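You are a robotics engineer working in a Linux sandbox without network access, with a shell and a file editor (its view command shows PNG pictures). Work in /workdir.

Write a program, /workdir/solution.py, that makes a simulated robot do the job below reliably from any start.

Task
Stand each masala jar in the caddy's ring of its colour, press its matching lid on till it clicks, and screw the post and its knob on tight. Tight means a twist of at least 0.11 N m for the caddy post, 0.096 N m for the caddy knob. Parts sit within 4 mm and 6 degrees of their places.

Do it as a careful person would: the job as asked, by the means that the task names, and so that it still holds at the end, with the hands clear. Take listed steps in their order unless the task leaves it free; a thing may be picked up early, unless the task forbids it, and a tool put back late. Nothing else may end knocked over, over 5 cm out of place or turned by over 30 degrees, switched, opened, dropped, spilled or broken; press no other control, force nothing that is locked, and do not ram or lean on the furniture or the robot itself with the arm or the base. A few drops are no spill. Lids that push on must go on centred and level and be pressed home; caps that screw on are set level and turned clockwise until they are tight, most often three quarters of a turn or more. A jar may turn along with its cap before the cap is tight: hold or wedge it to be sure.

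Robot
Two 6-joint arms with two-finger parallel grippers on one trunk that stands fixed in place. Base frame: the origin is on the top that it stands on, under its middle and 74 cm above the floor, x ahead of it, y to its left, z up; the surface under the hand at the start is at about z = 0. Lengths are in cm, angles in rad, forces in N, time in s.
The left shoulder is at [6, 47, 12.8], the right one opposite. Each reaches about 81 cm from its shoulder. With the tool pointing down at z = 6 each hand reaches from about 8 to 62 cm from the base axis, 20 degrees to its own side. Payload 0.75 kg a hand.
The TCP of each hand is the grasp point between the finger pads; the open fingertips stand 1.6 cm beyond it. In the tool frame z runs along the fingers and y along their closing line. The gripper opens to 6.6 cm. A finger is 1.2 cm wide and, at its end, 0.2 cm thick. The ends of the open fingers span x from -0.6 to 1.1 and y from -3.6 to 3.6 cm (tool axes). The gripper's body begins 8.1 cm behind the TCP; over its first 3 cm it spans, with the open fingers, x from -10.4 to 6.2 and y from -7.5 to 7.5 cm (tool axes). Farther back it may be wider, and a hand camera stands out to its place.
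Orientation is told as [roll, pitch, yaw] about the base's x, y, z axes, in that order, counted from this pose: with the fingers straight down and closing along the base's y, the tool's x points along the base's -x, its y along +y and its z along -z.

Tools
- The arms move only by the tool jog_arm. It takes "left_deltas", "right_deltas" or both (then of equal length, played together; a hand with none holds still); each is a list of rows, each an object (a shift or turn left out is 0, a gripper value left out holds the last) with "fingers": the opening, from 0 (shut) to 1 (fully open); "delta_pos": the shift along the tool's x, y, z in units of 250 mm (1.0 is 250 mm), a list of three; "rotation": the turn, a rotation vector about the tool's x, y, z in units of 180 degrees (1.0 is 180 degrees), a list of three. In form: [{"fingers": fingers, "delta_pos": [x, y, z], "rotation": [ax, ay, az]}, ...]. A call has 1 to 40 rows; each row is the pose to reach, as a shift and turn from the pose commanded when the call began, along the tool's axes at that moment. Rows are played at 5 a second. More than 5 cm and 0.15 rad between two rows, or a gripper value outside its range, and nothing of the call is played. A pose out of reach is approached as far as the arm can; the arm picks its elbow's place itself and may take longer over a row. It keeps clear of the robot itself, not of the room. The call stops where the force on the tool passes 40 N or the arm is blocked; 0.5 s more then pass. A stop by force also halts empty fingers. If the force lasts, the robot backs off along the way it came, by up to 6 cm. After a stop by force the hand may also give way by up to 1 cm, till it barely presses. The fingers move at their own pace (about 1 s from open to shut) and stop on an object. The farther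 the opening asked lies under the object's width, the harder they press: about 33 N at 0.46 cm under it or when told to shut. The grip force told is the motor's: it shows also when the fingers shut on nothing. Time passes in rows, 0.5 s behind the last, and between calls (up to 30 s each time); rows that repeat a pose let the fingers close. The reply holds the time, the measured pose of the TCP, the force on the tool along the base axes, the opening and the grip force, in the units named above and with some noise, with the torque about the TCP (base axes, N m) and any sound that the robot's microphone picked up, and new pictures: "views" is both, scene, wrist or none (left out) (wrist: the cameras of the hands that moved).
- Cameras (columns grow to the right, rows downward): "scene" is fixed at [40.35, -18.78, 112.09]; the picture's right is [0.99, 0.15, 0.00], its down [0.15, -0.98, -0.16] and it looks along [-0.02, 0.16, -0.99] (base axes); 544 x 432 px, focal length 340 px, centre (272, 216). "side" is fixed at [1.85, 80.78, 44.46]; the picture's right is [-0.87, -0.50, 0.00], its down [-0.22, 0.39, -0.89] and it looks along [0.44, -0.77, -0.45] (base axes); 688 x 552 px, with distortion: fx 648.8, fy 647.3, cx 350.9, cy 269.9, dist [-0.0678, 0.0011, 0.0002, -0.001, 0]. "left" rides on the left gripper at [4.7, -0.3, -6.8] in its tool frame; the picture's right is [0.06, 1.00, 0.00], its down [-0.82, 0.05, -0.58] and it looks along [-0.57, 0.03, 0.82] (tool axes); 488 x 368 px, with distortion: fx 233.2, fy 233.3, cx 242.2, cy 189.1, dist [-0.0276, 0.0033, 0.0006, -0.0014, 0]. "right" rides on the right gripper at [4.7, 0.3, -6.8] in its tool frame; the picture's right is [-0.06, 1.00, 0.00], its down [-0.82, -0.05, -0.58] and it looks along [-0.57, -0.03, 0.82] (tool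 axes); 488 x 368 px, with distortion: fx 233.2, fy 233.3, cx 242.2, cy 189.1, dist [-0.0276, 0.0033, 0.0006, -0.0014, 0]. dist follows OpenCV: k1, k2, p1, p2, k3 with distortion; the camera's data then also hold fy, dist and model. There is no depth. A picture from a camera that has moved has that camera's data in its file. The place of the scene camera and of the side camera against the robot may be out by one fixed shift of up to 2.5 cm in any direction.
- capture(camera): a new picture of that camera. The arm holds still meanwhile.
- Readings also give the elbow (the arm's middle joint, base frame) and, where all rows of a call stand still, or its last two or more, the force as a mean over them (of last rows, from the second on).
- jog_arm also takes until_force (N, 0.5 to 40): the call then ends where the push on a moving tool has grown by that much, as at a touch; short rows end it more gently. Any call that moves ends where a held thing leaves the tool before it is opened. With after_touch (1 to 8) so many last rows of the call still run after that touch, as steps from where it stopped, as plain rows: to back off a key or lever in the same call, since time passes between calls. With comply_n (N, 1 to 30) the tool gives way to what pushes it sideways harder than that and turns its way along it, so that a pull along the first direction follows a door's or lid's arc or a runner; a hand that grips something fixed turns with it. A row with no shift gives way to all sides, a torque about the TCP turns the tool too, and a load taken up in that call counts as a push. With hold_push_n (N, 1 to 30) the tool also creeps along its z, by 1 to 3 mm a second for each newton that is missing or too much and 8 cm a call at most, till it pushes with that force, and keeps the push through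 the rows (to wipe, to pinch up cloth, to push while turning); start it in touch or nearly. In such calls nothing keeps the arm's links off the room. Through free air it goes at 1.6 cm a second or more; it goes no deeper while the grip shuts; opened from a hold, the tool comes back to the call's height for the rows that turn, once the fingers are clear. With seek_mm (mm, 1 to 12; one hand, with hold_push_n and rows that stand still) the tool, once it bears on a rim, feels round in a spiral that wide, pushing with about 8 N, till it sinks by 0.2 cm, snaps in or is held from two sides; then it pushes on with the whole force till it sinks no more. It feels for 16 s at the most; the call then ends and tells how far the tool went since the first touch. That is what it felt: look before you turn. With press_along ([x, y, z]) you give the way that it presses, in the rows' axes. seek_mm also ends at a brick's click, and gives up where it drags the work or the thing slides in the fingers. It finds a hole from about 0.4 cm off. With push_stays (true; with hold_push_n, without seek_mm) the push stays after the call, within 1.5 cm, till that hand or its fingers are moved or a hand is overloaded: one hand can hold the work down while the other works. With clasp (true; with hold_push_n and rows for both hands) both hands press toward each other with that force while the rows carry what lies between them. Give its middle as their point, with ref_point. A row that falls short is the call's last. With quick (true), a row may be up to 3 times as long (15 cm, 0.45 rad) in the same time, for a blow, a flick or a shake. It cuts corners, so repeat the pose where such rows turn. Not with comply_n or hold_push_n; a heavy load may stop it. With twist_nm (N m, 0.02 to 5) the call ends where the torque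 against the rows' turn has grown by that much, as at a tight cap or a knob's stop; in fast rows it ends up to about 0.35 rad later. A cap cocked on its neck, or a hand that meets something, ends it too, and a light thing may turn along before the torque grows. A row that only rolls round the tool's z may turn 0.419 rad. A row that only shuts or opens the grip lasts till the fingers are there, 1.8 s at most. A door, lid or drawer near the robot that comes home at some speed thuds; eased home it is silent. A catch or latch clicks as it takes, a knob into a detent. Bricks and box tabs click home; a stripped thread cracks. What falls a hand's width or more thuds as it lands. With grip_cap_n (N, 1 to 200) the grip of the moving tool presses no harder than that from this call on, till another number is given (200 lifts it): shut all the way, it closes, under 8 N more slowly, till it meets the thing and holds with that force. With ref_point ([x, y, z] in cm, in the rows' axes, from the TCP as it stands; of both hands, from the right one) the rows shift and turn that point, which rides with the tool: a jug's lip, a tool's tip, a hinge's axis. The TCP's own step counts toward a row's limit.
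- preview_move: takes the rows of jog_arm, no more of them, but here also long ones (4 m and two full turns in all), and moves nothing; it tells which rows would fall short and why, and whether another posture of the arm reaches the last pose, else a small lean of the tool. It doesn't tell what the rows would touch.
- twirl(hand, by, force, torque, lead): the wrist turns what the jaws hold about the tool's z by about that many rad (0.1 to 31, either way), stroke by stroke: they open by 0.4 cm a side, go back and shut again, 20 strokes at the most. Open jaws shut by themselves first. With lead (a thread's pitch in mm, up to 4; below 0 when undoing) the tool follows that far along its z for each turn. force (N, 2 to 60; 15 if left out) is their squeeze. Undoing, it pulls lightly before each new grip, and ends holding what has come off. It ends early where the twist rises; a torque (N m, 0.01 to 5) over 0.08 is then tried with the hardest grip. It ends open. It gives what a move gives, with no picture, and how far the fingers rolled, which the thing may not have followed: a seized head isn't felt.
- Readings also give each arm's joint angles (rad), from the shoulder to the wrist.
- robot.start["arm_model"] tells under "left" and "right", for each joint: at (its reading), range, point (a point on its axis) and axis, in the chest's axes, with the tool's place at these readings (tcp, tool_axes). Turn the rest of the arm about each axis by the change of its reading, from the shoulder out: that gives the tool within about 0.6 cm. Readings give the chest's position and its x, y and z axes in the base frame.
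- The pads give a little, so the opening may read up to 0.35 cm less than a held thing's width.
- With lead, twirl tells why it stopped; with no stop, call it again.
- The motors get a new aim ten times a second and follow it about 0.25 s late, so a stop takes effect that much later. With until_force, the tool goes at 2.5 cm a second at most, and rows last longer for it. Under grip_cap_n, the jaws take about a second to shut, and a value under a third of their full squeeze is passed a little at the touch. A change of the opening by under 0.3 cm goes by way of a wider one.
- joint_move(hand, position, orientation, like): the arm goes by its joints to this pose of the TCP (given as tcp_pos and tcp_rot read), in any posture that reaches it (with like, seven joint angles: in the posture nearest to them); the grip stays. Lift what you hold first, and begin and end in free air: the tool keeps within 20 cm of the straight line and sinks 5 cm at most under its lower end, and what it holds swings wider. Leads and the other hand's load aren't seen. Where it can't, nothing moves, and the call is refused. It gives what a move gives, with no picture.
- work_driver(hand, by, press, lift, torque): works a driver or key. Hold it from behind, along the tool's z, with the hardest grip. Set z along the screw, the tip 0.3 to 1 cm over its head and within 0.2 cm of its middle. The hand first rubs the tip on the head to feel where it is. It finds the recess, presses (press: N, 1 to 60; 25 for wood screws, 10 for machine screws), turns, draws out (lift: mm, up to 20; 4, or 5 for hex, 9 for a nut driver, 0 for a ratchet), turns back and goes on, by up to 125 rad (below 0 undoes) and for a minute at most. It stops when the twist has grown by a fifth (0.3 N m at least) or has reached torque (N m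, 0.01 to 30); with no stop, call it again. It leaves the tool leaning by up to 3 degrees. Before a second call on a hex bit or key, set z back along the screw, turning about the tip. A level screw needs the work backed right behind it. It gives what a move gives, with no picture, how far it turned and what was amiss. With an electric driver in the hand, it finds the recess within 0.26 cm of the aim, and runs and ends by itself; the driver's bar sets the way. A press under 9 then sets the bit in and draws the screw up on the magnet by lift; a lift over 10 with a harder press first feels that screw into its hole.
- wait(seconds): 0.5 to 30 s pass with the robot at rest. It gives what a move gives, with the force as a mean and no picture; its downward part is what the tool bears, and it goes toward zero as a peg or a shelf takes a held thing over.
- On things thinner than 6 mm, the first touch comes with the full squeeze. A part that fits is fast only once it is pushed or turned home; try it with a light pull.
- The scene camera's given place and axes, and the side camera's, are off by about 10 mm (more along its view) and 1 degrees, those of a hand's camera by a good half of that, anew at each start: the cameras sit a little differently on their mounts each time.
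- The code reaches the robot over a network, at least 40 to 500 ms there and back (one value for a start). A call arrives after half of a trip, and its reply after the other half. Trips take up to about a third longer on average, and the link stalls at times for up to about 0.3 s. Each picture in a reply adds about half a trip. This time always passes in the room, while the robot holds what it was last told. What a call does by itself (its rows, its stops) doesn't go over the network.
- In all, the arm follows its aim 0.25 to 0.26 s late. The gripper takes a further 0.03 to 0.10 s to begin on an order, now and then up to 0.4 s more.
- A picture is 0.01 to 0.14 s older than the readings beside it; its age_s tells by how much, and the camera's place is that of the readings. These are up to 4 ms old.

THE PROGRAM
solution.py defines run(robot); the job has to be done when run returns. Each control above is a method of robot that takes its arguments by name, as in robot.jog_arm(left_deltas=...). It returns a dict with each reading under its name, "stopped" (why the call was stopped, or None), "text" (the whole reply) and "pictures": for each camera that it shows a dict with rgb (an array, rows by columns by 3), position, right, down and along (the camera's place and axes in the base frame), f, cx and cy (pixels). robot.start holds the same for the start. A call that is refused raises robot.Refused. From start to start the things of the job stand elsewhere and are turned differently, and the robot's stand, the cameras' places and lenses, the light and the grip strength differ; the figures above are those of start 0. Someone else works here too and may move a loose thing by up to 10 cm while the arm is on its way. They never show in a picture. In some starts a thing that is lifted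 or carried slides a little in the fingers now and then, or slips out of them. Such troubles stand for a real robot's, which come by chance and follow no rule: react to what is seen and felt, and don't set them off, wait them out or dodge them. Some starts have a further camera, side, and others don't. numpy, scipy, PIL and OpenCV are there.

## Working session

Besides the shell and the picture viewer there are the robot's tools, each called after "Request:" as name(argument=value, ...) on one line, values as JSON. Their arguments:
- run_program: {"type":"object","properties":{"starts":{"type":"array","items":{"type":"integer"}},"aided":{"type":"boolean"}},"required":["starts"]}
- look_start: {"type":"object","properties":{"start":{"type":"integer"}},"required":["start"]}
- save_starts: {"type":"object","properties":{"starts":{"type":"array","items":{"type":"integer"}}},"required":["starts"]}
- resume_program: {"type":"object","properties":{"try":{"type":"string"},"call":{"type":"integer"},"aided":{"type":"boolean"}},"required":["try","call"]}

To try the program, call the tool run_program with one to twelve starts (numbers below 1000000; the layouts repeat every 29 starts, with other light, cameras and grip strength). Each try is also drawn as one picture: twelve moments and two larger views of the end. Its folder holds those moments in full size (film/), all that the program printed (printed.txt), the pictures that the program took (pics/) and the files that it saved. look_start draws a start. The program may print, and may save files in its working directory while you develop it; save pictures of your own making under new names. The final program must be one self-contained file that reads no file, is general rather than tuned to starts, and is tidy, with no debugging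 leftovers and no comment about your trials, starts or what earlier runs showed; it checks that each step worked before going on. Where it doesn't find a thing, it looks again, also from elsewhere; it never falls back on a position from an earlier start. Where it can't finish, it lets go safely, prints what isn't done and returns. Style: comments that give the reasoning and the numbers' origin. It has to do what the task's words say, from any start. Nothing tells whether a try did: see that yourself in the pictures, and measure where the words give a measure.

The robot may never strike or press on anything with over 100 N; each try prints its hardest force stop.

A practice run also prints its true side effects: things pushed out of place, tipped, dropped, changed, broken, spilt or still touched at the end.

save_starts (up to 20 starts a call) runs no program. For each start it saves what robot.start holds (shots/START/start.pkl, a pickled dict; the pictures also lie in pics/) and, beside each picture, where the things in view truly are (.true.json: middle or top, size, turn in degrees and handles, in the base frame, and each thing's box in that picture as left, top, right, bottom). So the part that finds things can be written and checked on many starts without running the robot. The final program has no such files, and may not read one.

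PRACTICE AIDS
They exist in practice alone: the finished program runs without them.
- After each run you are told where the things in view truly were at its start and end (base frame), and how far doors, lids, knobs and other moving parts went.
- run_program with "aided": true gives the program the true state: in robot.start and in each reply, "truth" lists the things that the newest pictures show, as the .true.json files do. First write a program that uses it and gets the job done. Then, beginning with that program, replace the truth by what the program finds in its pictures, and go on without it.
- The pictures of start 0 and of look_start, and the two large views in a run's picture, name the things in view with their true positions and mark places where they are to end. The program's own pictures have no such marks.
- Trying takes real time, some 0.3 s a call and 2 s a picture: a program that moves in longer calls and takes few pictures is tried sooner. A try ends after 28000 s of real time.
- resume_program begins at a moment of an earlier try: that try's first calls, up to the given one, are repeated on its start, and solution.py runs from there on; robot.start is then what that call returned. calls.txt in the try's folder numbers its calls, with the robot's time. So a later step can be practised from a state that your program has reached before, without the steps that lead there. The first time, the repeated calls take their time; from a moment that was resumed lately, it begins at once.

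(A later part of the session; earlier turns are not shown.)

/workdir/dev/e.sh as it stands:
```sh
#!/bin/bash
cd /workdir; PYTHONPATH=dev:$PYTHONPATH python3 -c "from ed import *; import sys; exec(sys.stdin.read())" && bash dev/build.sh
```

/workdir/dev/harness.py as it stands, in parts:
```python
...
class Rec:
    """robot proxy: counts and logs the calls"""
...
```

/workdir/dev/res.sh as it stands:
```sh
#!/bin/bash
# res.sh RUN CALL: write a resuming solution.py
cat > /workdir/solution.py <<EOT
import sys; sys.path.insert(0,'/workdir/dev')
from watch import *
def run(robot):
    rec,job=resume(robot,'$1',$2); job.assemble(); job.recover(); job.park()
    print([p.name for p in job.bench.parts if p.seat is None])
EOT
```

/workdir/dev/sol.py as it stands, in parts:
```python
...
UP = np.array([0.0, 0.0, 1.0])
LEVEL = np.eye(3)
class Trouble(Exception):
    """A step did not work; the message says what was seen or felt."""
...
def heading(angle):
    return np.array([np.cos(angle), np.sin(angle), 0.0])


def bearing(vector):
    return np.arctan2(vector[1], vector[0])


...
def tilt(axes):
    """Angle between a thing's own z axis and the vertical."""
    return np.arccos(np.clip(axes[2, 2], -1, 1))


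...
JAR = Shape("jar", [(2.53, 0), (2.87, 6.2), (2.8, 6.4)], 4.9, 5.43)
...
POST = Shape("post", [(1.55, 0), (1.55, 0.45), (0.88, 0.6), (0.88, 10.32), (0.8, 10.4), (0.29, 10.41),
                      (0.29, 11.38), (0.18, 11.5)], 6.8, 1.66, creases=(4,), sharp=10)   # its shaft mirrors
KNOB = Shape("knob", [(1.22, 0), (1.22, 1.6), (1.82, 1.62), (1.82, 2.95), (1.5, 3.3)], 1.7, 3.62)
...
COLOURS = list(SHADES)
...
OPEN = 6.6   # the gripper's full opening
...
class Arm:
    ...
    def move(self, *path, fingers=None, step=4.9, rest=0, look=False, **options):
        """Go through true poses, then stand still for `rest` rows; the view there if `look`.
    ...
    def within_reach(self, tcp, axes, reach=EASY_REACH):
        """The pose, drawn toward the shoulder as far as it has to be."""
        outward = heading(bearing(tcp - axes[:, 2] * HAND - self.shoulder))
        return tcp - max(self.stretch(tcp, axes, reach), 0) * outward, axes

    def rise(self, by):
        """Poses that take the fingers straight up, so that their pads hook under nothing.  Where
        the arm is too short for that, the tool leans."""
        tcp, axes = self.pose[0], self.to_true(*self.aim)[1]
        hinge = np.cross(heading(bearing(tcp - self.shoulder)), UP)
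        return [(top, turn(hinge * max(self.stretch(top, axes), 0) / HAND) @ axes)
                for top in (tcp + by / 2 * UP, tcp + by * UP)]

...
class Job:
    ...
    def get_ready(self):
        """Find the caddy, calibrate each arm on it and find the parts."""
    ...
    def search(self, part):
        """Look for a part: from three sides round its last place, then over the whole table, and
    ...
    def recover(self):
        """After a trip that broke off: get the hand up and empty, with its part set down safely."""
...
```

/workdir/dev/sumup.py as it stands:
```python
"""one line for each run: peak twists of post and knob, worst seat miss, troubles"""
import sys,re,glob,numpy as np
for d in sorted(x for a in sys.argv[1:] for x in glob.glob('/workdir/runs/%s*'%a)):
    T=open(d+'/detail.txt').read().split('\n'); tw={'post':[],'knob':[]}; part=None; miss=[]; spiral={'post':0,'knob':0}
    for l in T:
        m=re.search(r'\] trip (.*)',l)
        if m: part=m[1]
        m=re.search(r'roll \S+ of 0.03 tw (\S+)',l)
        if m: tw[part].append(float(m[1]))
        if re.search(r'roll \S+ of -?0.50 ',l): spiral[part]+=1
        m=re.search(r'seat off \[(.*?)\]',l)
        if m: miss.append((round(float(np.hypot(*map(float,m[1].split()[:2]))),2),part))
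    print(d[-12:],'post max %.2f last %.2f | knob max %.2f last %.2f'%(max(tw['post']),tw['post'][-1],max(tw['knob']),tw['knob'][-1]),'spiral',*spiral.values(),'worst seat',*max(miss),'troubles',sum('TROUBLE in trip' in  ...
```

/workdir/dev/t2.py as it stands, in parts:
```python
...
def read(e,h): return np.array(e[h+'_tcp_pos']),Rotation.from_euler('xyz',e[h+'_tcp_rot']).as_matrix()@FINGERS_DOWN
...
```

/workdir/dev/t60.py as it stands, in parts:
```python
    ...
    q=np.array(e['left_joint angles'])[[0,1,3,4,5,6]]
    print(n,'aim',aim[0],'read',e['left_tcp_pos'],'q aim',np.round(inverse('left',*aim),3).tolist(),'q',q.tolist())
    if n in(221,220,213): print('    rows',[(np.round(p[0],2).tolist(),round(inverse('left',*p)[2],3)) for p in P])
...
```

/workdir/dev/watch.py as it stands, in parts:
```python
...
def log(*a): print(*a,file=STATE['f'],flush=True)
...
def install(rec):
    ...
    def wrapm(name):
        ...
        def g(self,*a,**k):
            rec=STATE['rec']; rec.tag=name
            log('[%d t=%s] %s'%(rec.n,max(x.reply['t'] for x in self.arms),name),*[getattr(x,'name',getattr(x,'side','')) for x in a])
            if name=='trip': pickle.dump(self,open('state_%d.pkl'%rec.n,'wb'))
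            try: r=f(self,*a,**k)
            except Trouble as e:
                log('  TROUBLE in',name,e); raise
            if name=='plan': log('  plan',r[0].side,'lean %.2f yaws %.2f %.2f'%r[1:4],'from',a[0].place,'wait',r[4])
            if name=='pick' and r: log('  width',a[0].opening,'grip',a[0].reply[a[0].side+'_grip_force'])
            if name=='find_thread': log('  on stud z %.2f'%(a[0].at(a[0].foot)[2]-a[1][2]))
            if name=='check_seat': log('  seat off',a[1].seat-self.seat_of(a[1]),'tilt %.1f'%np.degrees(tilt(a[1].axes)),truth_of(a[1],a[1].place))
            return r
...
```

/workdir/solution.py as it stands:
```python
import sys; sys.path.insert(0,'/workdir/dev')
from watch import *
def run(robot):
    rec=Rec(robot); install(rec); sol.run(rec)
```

```bash
cd /workdir; python3 - <<'EOF'
import re
s=open('/workdir/dev/watch.py').read()
s=s.replace("'from',a[0].place,'wait',r[4])","'from',a[0].place,'wait',r[4] and (r[4][0],r[4][1][:,2]))")
open('/workdir/dev/watch.py','w').write(s)
EOF
dev/res.sh 059_start1025 395
```

```text
(no output)
```

Request:
resume_program(try="059_start1025", call=395)

```text
start 1025: the program ran to its end; ended at 1297 s after 242 calls; force stops 0; side effects: none; picture: runs/060_start1025/film.png
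truly, at the start (base frame, cm): spice caddy middle [37.4, 3.8, 1.5], turned -91.0 degrees; masala jar middle [37.1, -17.5, 3.6], turned -90.0 degrees; masala jar middle [45.6, 35.7, 3.6], turned -160.0 degrees; masala jar middle [26.7, 52.5, 3.2], turned -33.0 degrees; masala jar middle [48.3, -33.7, 3.6], turned 10.0 degrees; masala jar middle [48.8, 54.6, 3.2], turned -11.0 degrees; masala jar middle [64.2, -25.5, 3.2], turned 176.0 degrees; masala jar middle [37.1, 24.5, 3.6], turned 150.0 degrees; masala jar middle [46.9, -17.5, 3.6], turned -170.0 degrees; masala jar lid middle [25.9, 28.0, 1.9], turned 143.0 degrees; masala jar lid middle [40.5, -48.0, 1.5], turned 132.0 degrees; masala jar lid middle [31.7, -35.9, 1.9], turned 163.0 degrees; masala jar lid middle [37.1, 43.5, 1.9], turned -90.0 degrees; masala jar lid middle [16.5, -6.5, 1.5], turned 8.0 degrees; masala jar lid middle [27.3, 43.5, 1.9], turned -90.0 degrees; masala jar lid middle [28.2, -26.0, 1.9], turned 150.0 degrees
truly, at the end (base frame, cm): spice caddy middle [37.3, 3.8, 1.5], turned -92.0 degrees; masala jar middle [46.3, 3.5, 4.4], turned -94.0 degrees; masala jar middle [43.4, -2.8, 4.4], turned 131.0 degrees; masala jar middle [37.0, -5.3, 4.4], turned -78.0 degrees; masala jar middle [30.7, -2.5, 4.4], turned 3.0 degrees; masala jar middle [28.3, 4.1, 4.4], turned -85.0 degrees; masala jar middle [31.2, 10.5, 4.4], turned -148.0 degrees; masala jar middle [37.7, 12.9, 4.4], turned 136.0 degrees; masala jar middle [43.9, 9.9, 4.4], turned -94.0 degrees; masala jar lid middle [46.3, 3.5, 8.6], turned 134.0 degrees; masala jar lid middle [43.4, -2.8, 8.6], turned -177.0 degrees; masala jar lid middle [37.0, -5.3, 8.6], turned -166.0 degrees; masala jar lid middle [30.7, -2.5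, 8.6], turned -140.0 degrees; masala jar lid middle [28.3, 4.1, 8.6], turned 21.0 degrees; masala jar lid middle [31.2, 10.5, 8.6], turned -137.0 degrees; masala jar lid middle [37.7, 12.9, 8.6], turned -144.0 degrees
[]
```

```bash
cd /workdir; ls -l --time-style=full-iso runs/060_start1025/state_* | head -20; awk '/\] bring_over/{exit} {print}' runs/060_start1025/detail.txt | cut -c1-190 | head -90; python3 dev/sumup.py 060 059
```

```text
-rw-r--r-- 1 agent agent 1088097 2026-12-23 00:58:05.419296569 +0000 runs/060_start1025/state_395.pkl
-rw-r--r-- 1 agent agent 1088277 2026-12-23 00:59:01.123491864 +0000 runs/060_start1025/state_413.pkl
-rw-r--r-- 1 agent agent 1088280 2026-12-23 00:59:23.796806890 +0000 runs/060_start1025/state_425.pkl
-rw-r--r-- 1 agent agent 1088285 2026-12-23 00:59:44.448586934 +0000 runs/060_start1025/state_439.pkl
-rw-r--r-- 1 agent agent 1088281 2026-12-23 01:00:09.102955942 +0000 runs/060_start1025/state_451.pkl
-rw-r--r-- 1 agent agent 1088286 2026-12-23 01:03:48.547395489 +0000 runs/060_start1025/state_520.pkl
-rw-r--r-- 1 agent agent 1088351 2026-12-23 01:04:16.139244354 +0000 runs/060_start1025/state_535.pkl
[395 t=754.4] recover
[395 t=754.4] trip post
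[395 t=754.4] search post
  [400] locate post True 6.7s 0.83/296 0.73/259 0.41/169 0.58/203 0.36/124 0.60/214 0.37/148 0.39/146 0.38/145 0.53/221 0.30/88 0.42/168 0.00/0
     middle [69.898 39.354  1.135] tilt 90 
[400 t=768.4] plan post
  plan left lean -1.90 yaws -2.47 -1.58 from [67.119 34.32   1.158] wait (array([15.   , -5.704,  1.55 ]), array([0., 1., 0.]))
[400 t=768.4] pick left post 
  [401] fit refit: d [-0.024  0.236  0.061] turn [-3.399  1.869 -1.89 ] sup 0.63 n 80
  [403] steer r 0.06 t 0.01 z -0.11 ang 0.009 F [-8.5, 1.4, 0.0]
  [403] fit refit: d [-0.132 -0.096  0.011] turn [ 2.189 -1.257  0.599] sup 0.56 n 70
  [404] steer r 0.29 t -0.09 z 0.73 ang 0.007 F [1.8, -0.3, 1.7]
  [405] steer r 0.05 t -0.08 z 0.25 ang 0.006 F [-1.1, 0.3, 11.8]
  [406] steer r 0.05 t -0.08 z 0.25 ang 0.009 F [0.2, 0.0, 11.7]
  width 1.66 grip 32.6
[407 t=788.2] put_down left   
  [408] load: d [ 0.11   0.029 -0.485] turn [ 0.796 -2.829 -0.04 ] foot [-6.358  0.029 -1.209] at [15.006 -5.538  4.663]
  [409] steer r 0.05 t 0.04 z -0.05 ang 0.011 F [-0.6, -0.9, 0.9]
  [410] steer r 0.06 t -0.02 z 0.09 ang 0.011 F [0.2, -0.9, 0.9]
  [411] steer r 0.05 t 0.00 z 0.07 ang 0.009 F [-0.3, -0.3, 3.3]
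  [413] fit refit: d [0.077 0.124 0.056] turn [-4.022 -0.006  0.412] sup 0.85 n 105
[413 t=803.8] recover
[413 t=803.8] trip post
[413 t=803.8] plan post
  plan left lean -1.60 yaws -1.57 -1.58 from [15.127 -5.568  1.529] wait (array([15.   , -5.704,  1.55 ]), array([0., 1., 0.]))
[413 t=803.8] pick left post 
  [414] fit refit: d [-0.017 -0.053 -0.1  ] turn [ 2.726  0.016 -0.011] sup 0.75 n 104
  [416] steer r -0.02 t 0.08 z -0.20 ang 0.006 F [0.5, -0.6, 1.4]
  [416] fit refit: d [0.017 0.096 0.134] turn [-2.142 -0.017  0.078] sup 0.85 n 117
  [417] steer r 0.05 t 0.04 z 0.05 ang 0.007 F [-0.2, -1.5, 2.4]
  [418] steer r 0.01 t -0.11 z 0.02 ang 0.007 F [0.1, -1.2, 2.1]
  width 1.66 grip 32.5
[419 t=815.8] put_down left   
  [420] load: d [-0.016  0.045  0.078] turn [ 2.912 -0.908 -0.146] foot [-6.837  0.045  0.666] at [15.071 -5.484  4.027]
  [421] steer r -0.38 t -0.03 z -0.49 ang 0.010 F [-0.7, 6.1, 0.0]
  [422] steer r 0.02 t -0.01 z 0.12 ang 0.009 F [-1.3, 3.1, 0.0]
  [423] steer r 0.16 t 0.01 z 0.15 ang 0.010 F [-0.6, 2.1, 1.0]
  [425] fit refit: d [ 0.045  0.054 -0.046] turn [-2.929 -0.005  0.237] sup 0.75 n 103
[425 t=824.2] recover
[425 t=824.2] trip post
[425 t=824.2] plan post
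  plan left lean -1.60 yaws -1.57 -1.58 from [15.049 -5.246  1.505] wait (array([15.   , -5.704,  1.55 ]), array([0., 1., 0.]))
[425 t=824.2] pick left post 
  [426] fit refit: d [-0.005  0.007 -0.074] turn [ 2.265  0.004 -0.077] sup 0.79 n 108
  [428] steer r -0.08 t -0.19 z 0.03 ang 0.006 F [-0.3, -1.2, 2.1]
  [428] fit refit: d [0.012 0.031 0.084] turn [-1.52  -0.006  0.085] sup 0.80 n 109
  [429] steer r -0.19 t -0.03 z -0.06 ang 0.007 F [0.5, -0.7, 2.2]
  [430] steer r -0.15 t 0.08 z -0.03 ang 0.010 F [-0.2, 0.8, 1.1]
  [431] steer r -0.16 t 0.09 z -0.18 ang 0.011 F [-1.0, 4.3, 0.5]
  [432] steer r -0.15 t 0.09 z -0.22 ang 0.013 F [-1.0, 4.9, 0.5]
  width 1.61 grip 32.8
[433 t=837.6] put_down left   
  [434] load: d [ 0.014 -0.019  0.025] turn [-0.767 -1.934  0.038] foot [-6.895 -0.019  0.541] at [14.981 -5.656  4.196]
  [435] steer r -0.35 t 0.03 z -0.36 ang 0.015 F [-1.6, 5.9, -0.3]
  [436] steer r -0.06 t -0.09 z -0.11 ang 0.006 F [-1.2, 6.4, 0.8]
  [437] steer r -0.03 t 0.01 z 0.11 ang 0.008 F [-1.6, 4.8, 0.5]
  [439] fit refit: d [-0.036  0.049 -0.044] turn [-2.297 -0.003 -0.265] sup 0.85 n 110
[439 t=846.0] recover
[439 t=846.0] trip post
[439 t=846.0] plan post
  plan left lean 0.85 yaws 1.74 -1.03 from [14.824 -5.176  1.469] wait (array([15.   ,  0.046,  0.   ]), array([0., 0., 1.]))
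[439 t=846.0] pick left post 
  [440] fit refit: d [0.113 0.225 0.034] turn [-0.342  0.008  0.176] sup 0.91 n 124
  [442] steer r 0.20 t 0.12 z -0.10 ang 0.005 F [-1.5, 4.1, 1.4]
  [442] fit refit: d [-0.024 -0.029 -0.081] turn [-0.963  0.003  0.127] sup 0.85 n 106
  [443] steer r 0.49 t 0.25 z 0.66 ang 0.016 F [0.1, -0.4, 2.3]
  [444] steer r 0.08 t 0.05 z -0.11 ang 0.006 F [-0.1, -0.7, 1.5]
  width 1.69 grip 33.1
[445 t=861.6] put_down left   
  [446] load: d [-0.063  0.021  0.017] turn [ 0.027  0.66  -0.001] foot [5.197 0.021 5.485] at [15.082  0.175  2.87 ]
  [447] steer r -0.09 t 0.12 z 0.01 ang 0.012 F [-0.5, -0.7, 1.7]
  [448] steer r -0.06 t -0.13 z 0.04 ang 0.010 F [-0.1, -1.2, 1.3]
  [449] steer r 0.10 t -0.01 z 0.07 ang 0.004 F [0.3, 2.2, 3.9]
  [451] fit refit: d [ 0.001  0.012 -0.029] turn [ 0. -0. -0.] sup 0.74 n 84
[451 t=875.4] recover
[451 t=875.4] trip post
[451 t=875.4] plan post
  plan left lean 0.00 yaws -1.38 -0.93 from [15.055  0.232 -0.111] wait None
[451 t=875.4] pick left post 
  [452] fit refit: d [-0.039  0.046 -0.188] turn [-0. -0. -0.] sup 0.81 n 120
  [454] steer r -0.05 t -0.04 z 0.05 ang 0.011 F [0.5, -1.9, 2.2]
  [454] fit refit: d [-0.011 -0.01   0.007] turn [ 0. -0. -0.] sup 0.77 n 115
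  [455] steer r -0.17 t -0.00 z 0.15 ang 0.008 F [0.4, 0.0, 2.1]
  [456] steer r 0.00 t -0.01 z 0.00 ang 0.008 F [0.3, -1.2, 1.7]
  width 1.66 grip 32.3
59_start1022 post max 0.22 last 0.05 | knob max 0.35 last 0.35 spiral 0 0 worst seat 0.2 pink lid troubles 0
59_start1023 post max 0.21 last 0.21 | knob max 0.25 last 0.25 spiral 0 0 worst seat 0.15 orange lid troubles 0
59_start1024 post max 0.26 last 0.26 | knob max 0.36 last 0.36 spiral 0 0 worst seat 0.33 orange lid troubles 0Traceback (most recent call last):
  File "/workdir/dev/sumup.py", line 13, in <module>
    print(d[-12:],'post max %.2f last %.2f | knob max %.2f last %.2f'%(max(tw['post']),tw['post'][-1],max(tw['knob']),tw['knob'][-1]),'spiral',*spiral.values(),'worst seat',*max(miss),'troubles',sum('TROUBLE in trip' in l for l in T))
                                                                       ~~~^^^^^^^^^^^^
ValueError: max() iterable argument is empty
```

```bash
cd /workdir; dev/e.sh <<'EOF'
sub(G,'''            onward = 2 + min((waits[arm][0] + end[0]).min() for arm in self.arms for end in ends[arm])
''','''            onward = min((waits[arm][0] + end[0]).min() for arm in self.arms for end in ends[arm])
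            onward += 2 if stance is LEVEL else 14   # laying it down again is the last resort
''')
sub(G,'''        if best[0] > (30 if part.stands else 45):   # the hand leans at both ends of the trips that stand it up
''','''        if best[0] > (30 if part.stands else 55):
''')
EOF
cat > dev/drop_test.py <<'EOF'
import sys; sys.path.insert(0,'/workdir/dev')
from watch import *
def run(robot):
    rec=Rec(robot); install(rec); job=Job(rec); job.get_ready()
    g=np.random.default_rng(int(abs(robot.start['left_tcp_pos'][0]*1e4+robot.start['right_tcp_pos'][1]*1e2)))
    bench=job.bench; B=bench.part; jars=[B(JAR,c) for c in g.permutation(COLOURS)]
    queue=[B(POST)]*3+[jars[0],B(KNOB),jars[1]]+[B(POST)]*3+jars[2:]
    dead=set()
    def drop(arm,part):
        h=g.uniform(1.5,12); way=arm.rise(h); arm.move(*way); tcp,axes=way[-1]
        d=g.uniform(0,5)*heading(bearing(bench.caddy-tcp)+g.uniform(-1,1))
        arm.move(arm.within_reach(tcp+d+UP,axes),fingers=OPEN); arm.move(*arm.rise(6)); arm.move(fingers=0)
        log('  DROP',part.name,'h %.1f'%h,'at',tcp); raise Trouble('dropped')
    for part in queue:
        if rec.n>300: break
        if part in dead: continue
        state={'phase':0}; n0=rec.n; msgs=[]; lying=[]
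        def mount(arm,p,planned): drop(arm,p)
        put=Job.put_down
        def put_down(arm,*a):
            if state['phase']==0: drop(arm,part)
            put(job,arm,*a)
        job.mount=mount; job.put_down=put_down; ok=False
        for trip in range(12):
            try:
                job.recover()
                if state['phase']:
                    if part.lost or part.place is None: job.search(part); lying.append('%.0f@%s'%(np.degrees(tilt(part.axes)),np.round(part.place)))
                    if part.stands: ok=True; break
                job.trip(part); msgs.append('trip')
            except Trouble as e:
                if str(e)=='dropped': state['phase']+=1; msgs=[]
                else: msgs.append(str(e))
                if sum(m!='trip' for m in msgs)>=3: break
        print(part.name,'OK' if ok else 'FAILED','calls',n0,rec.n,lying,msgs,flush=True)
        if not ok: dead.add(part)
    job.put_down=lambda *a: put(job,*a); job.recover()
EOF
cp dev/drop_test.py solution.py
```

```text
(no output)
```

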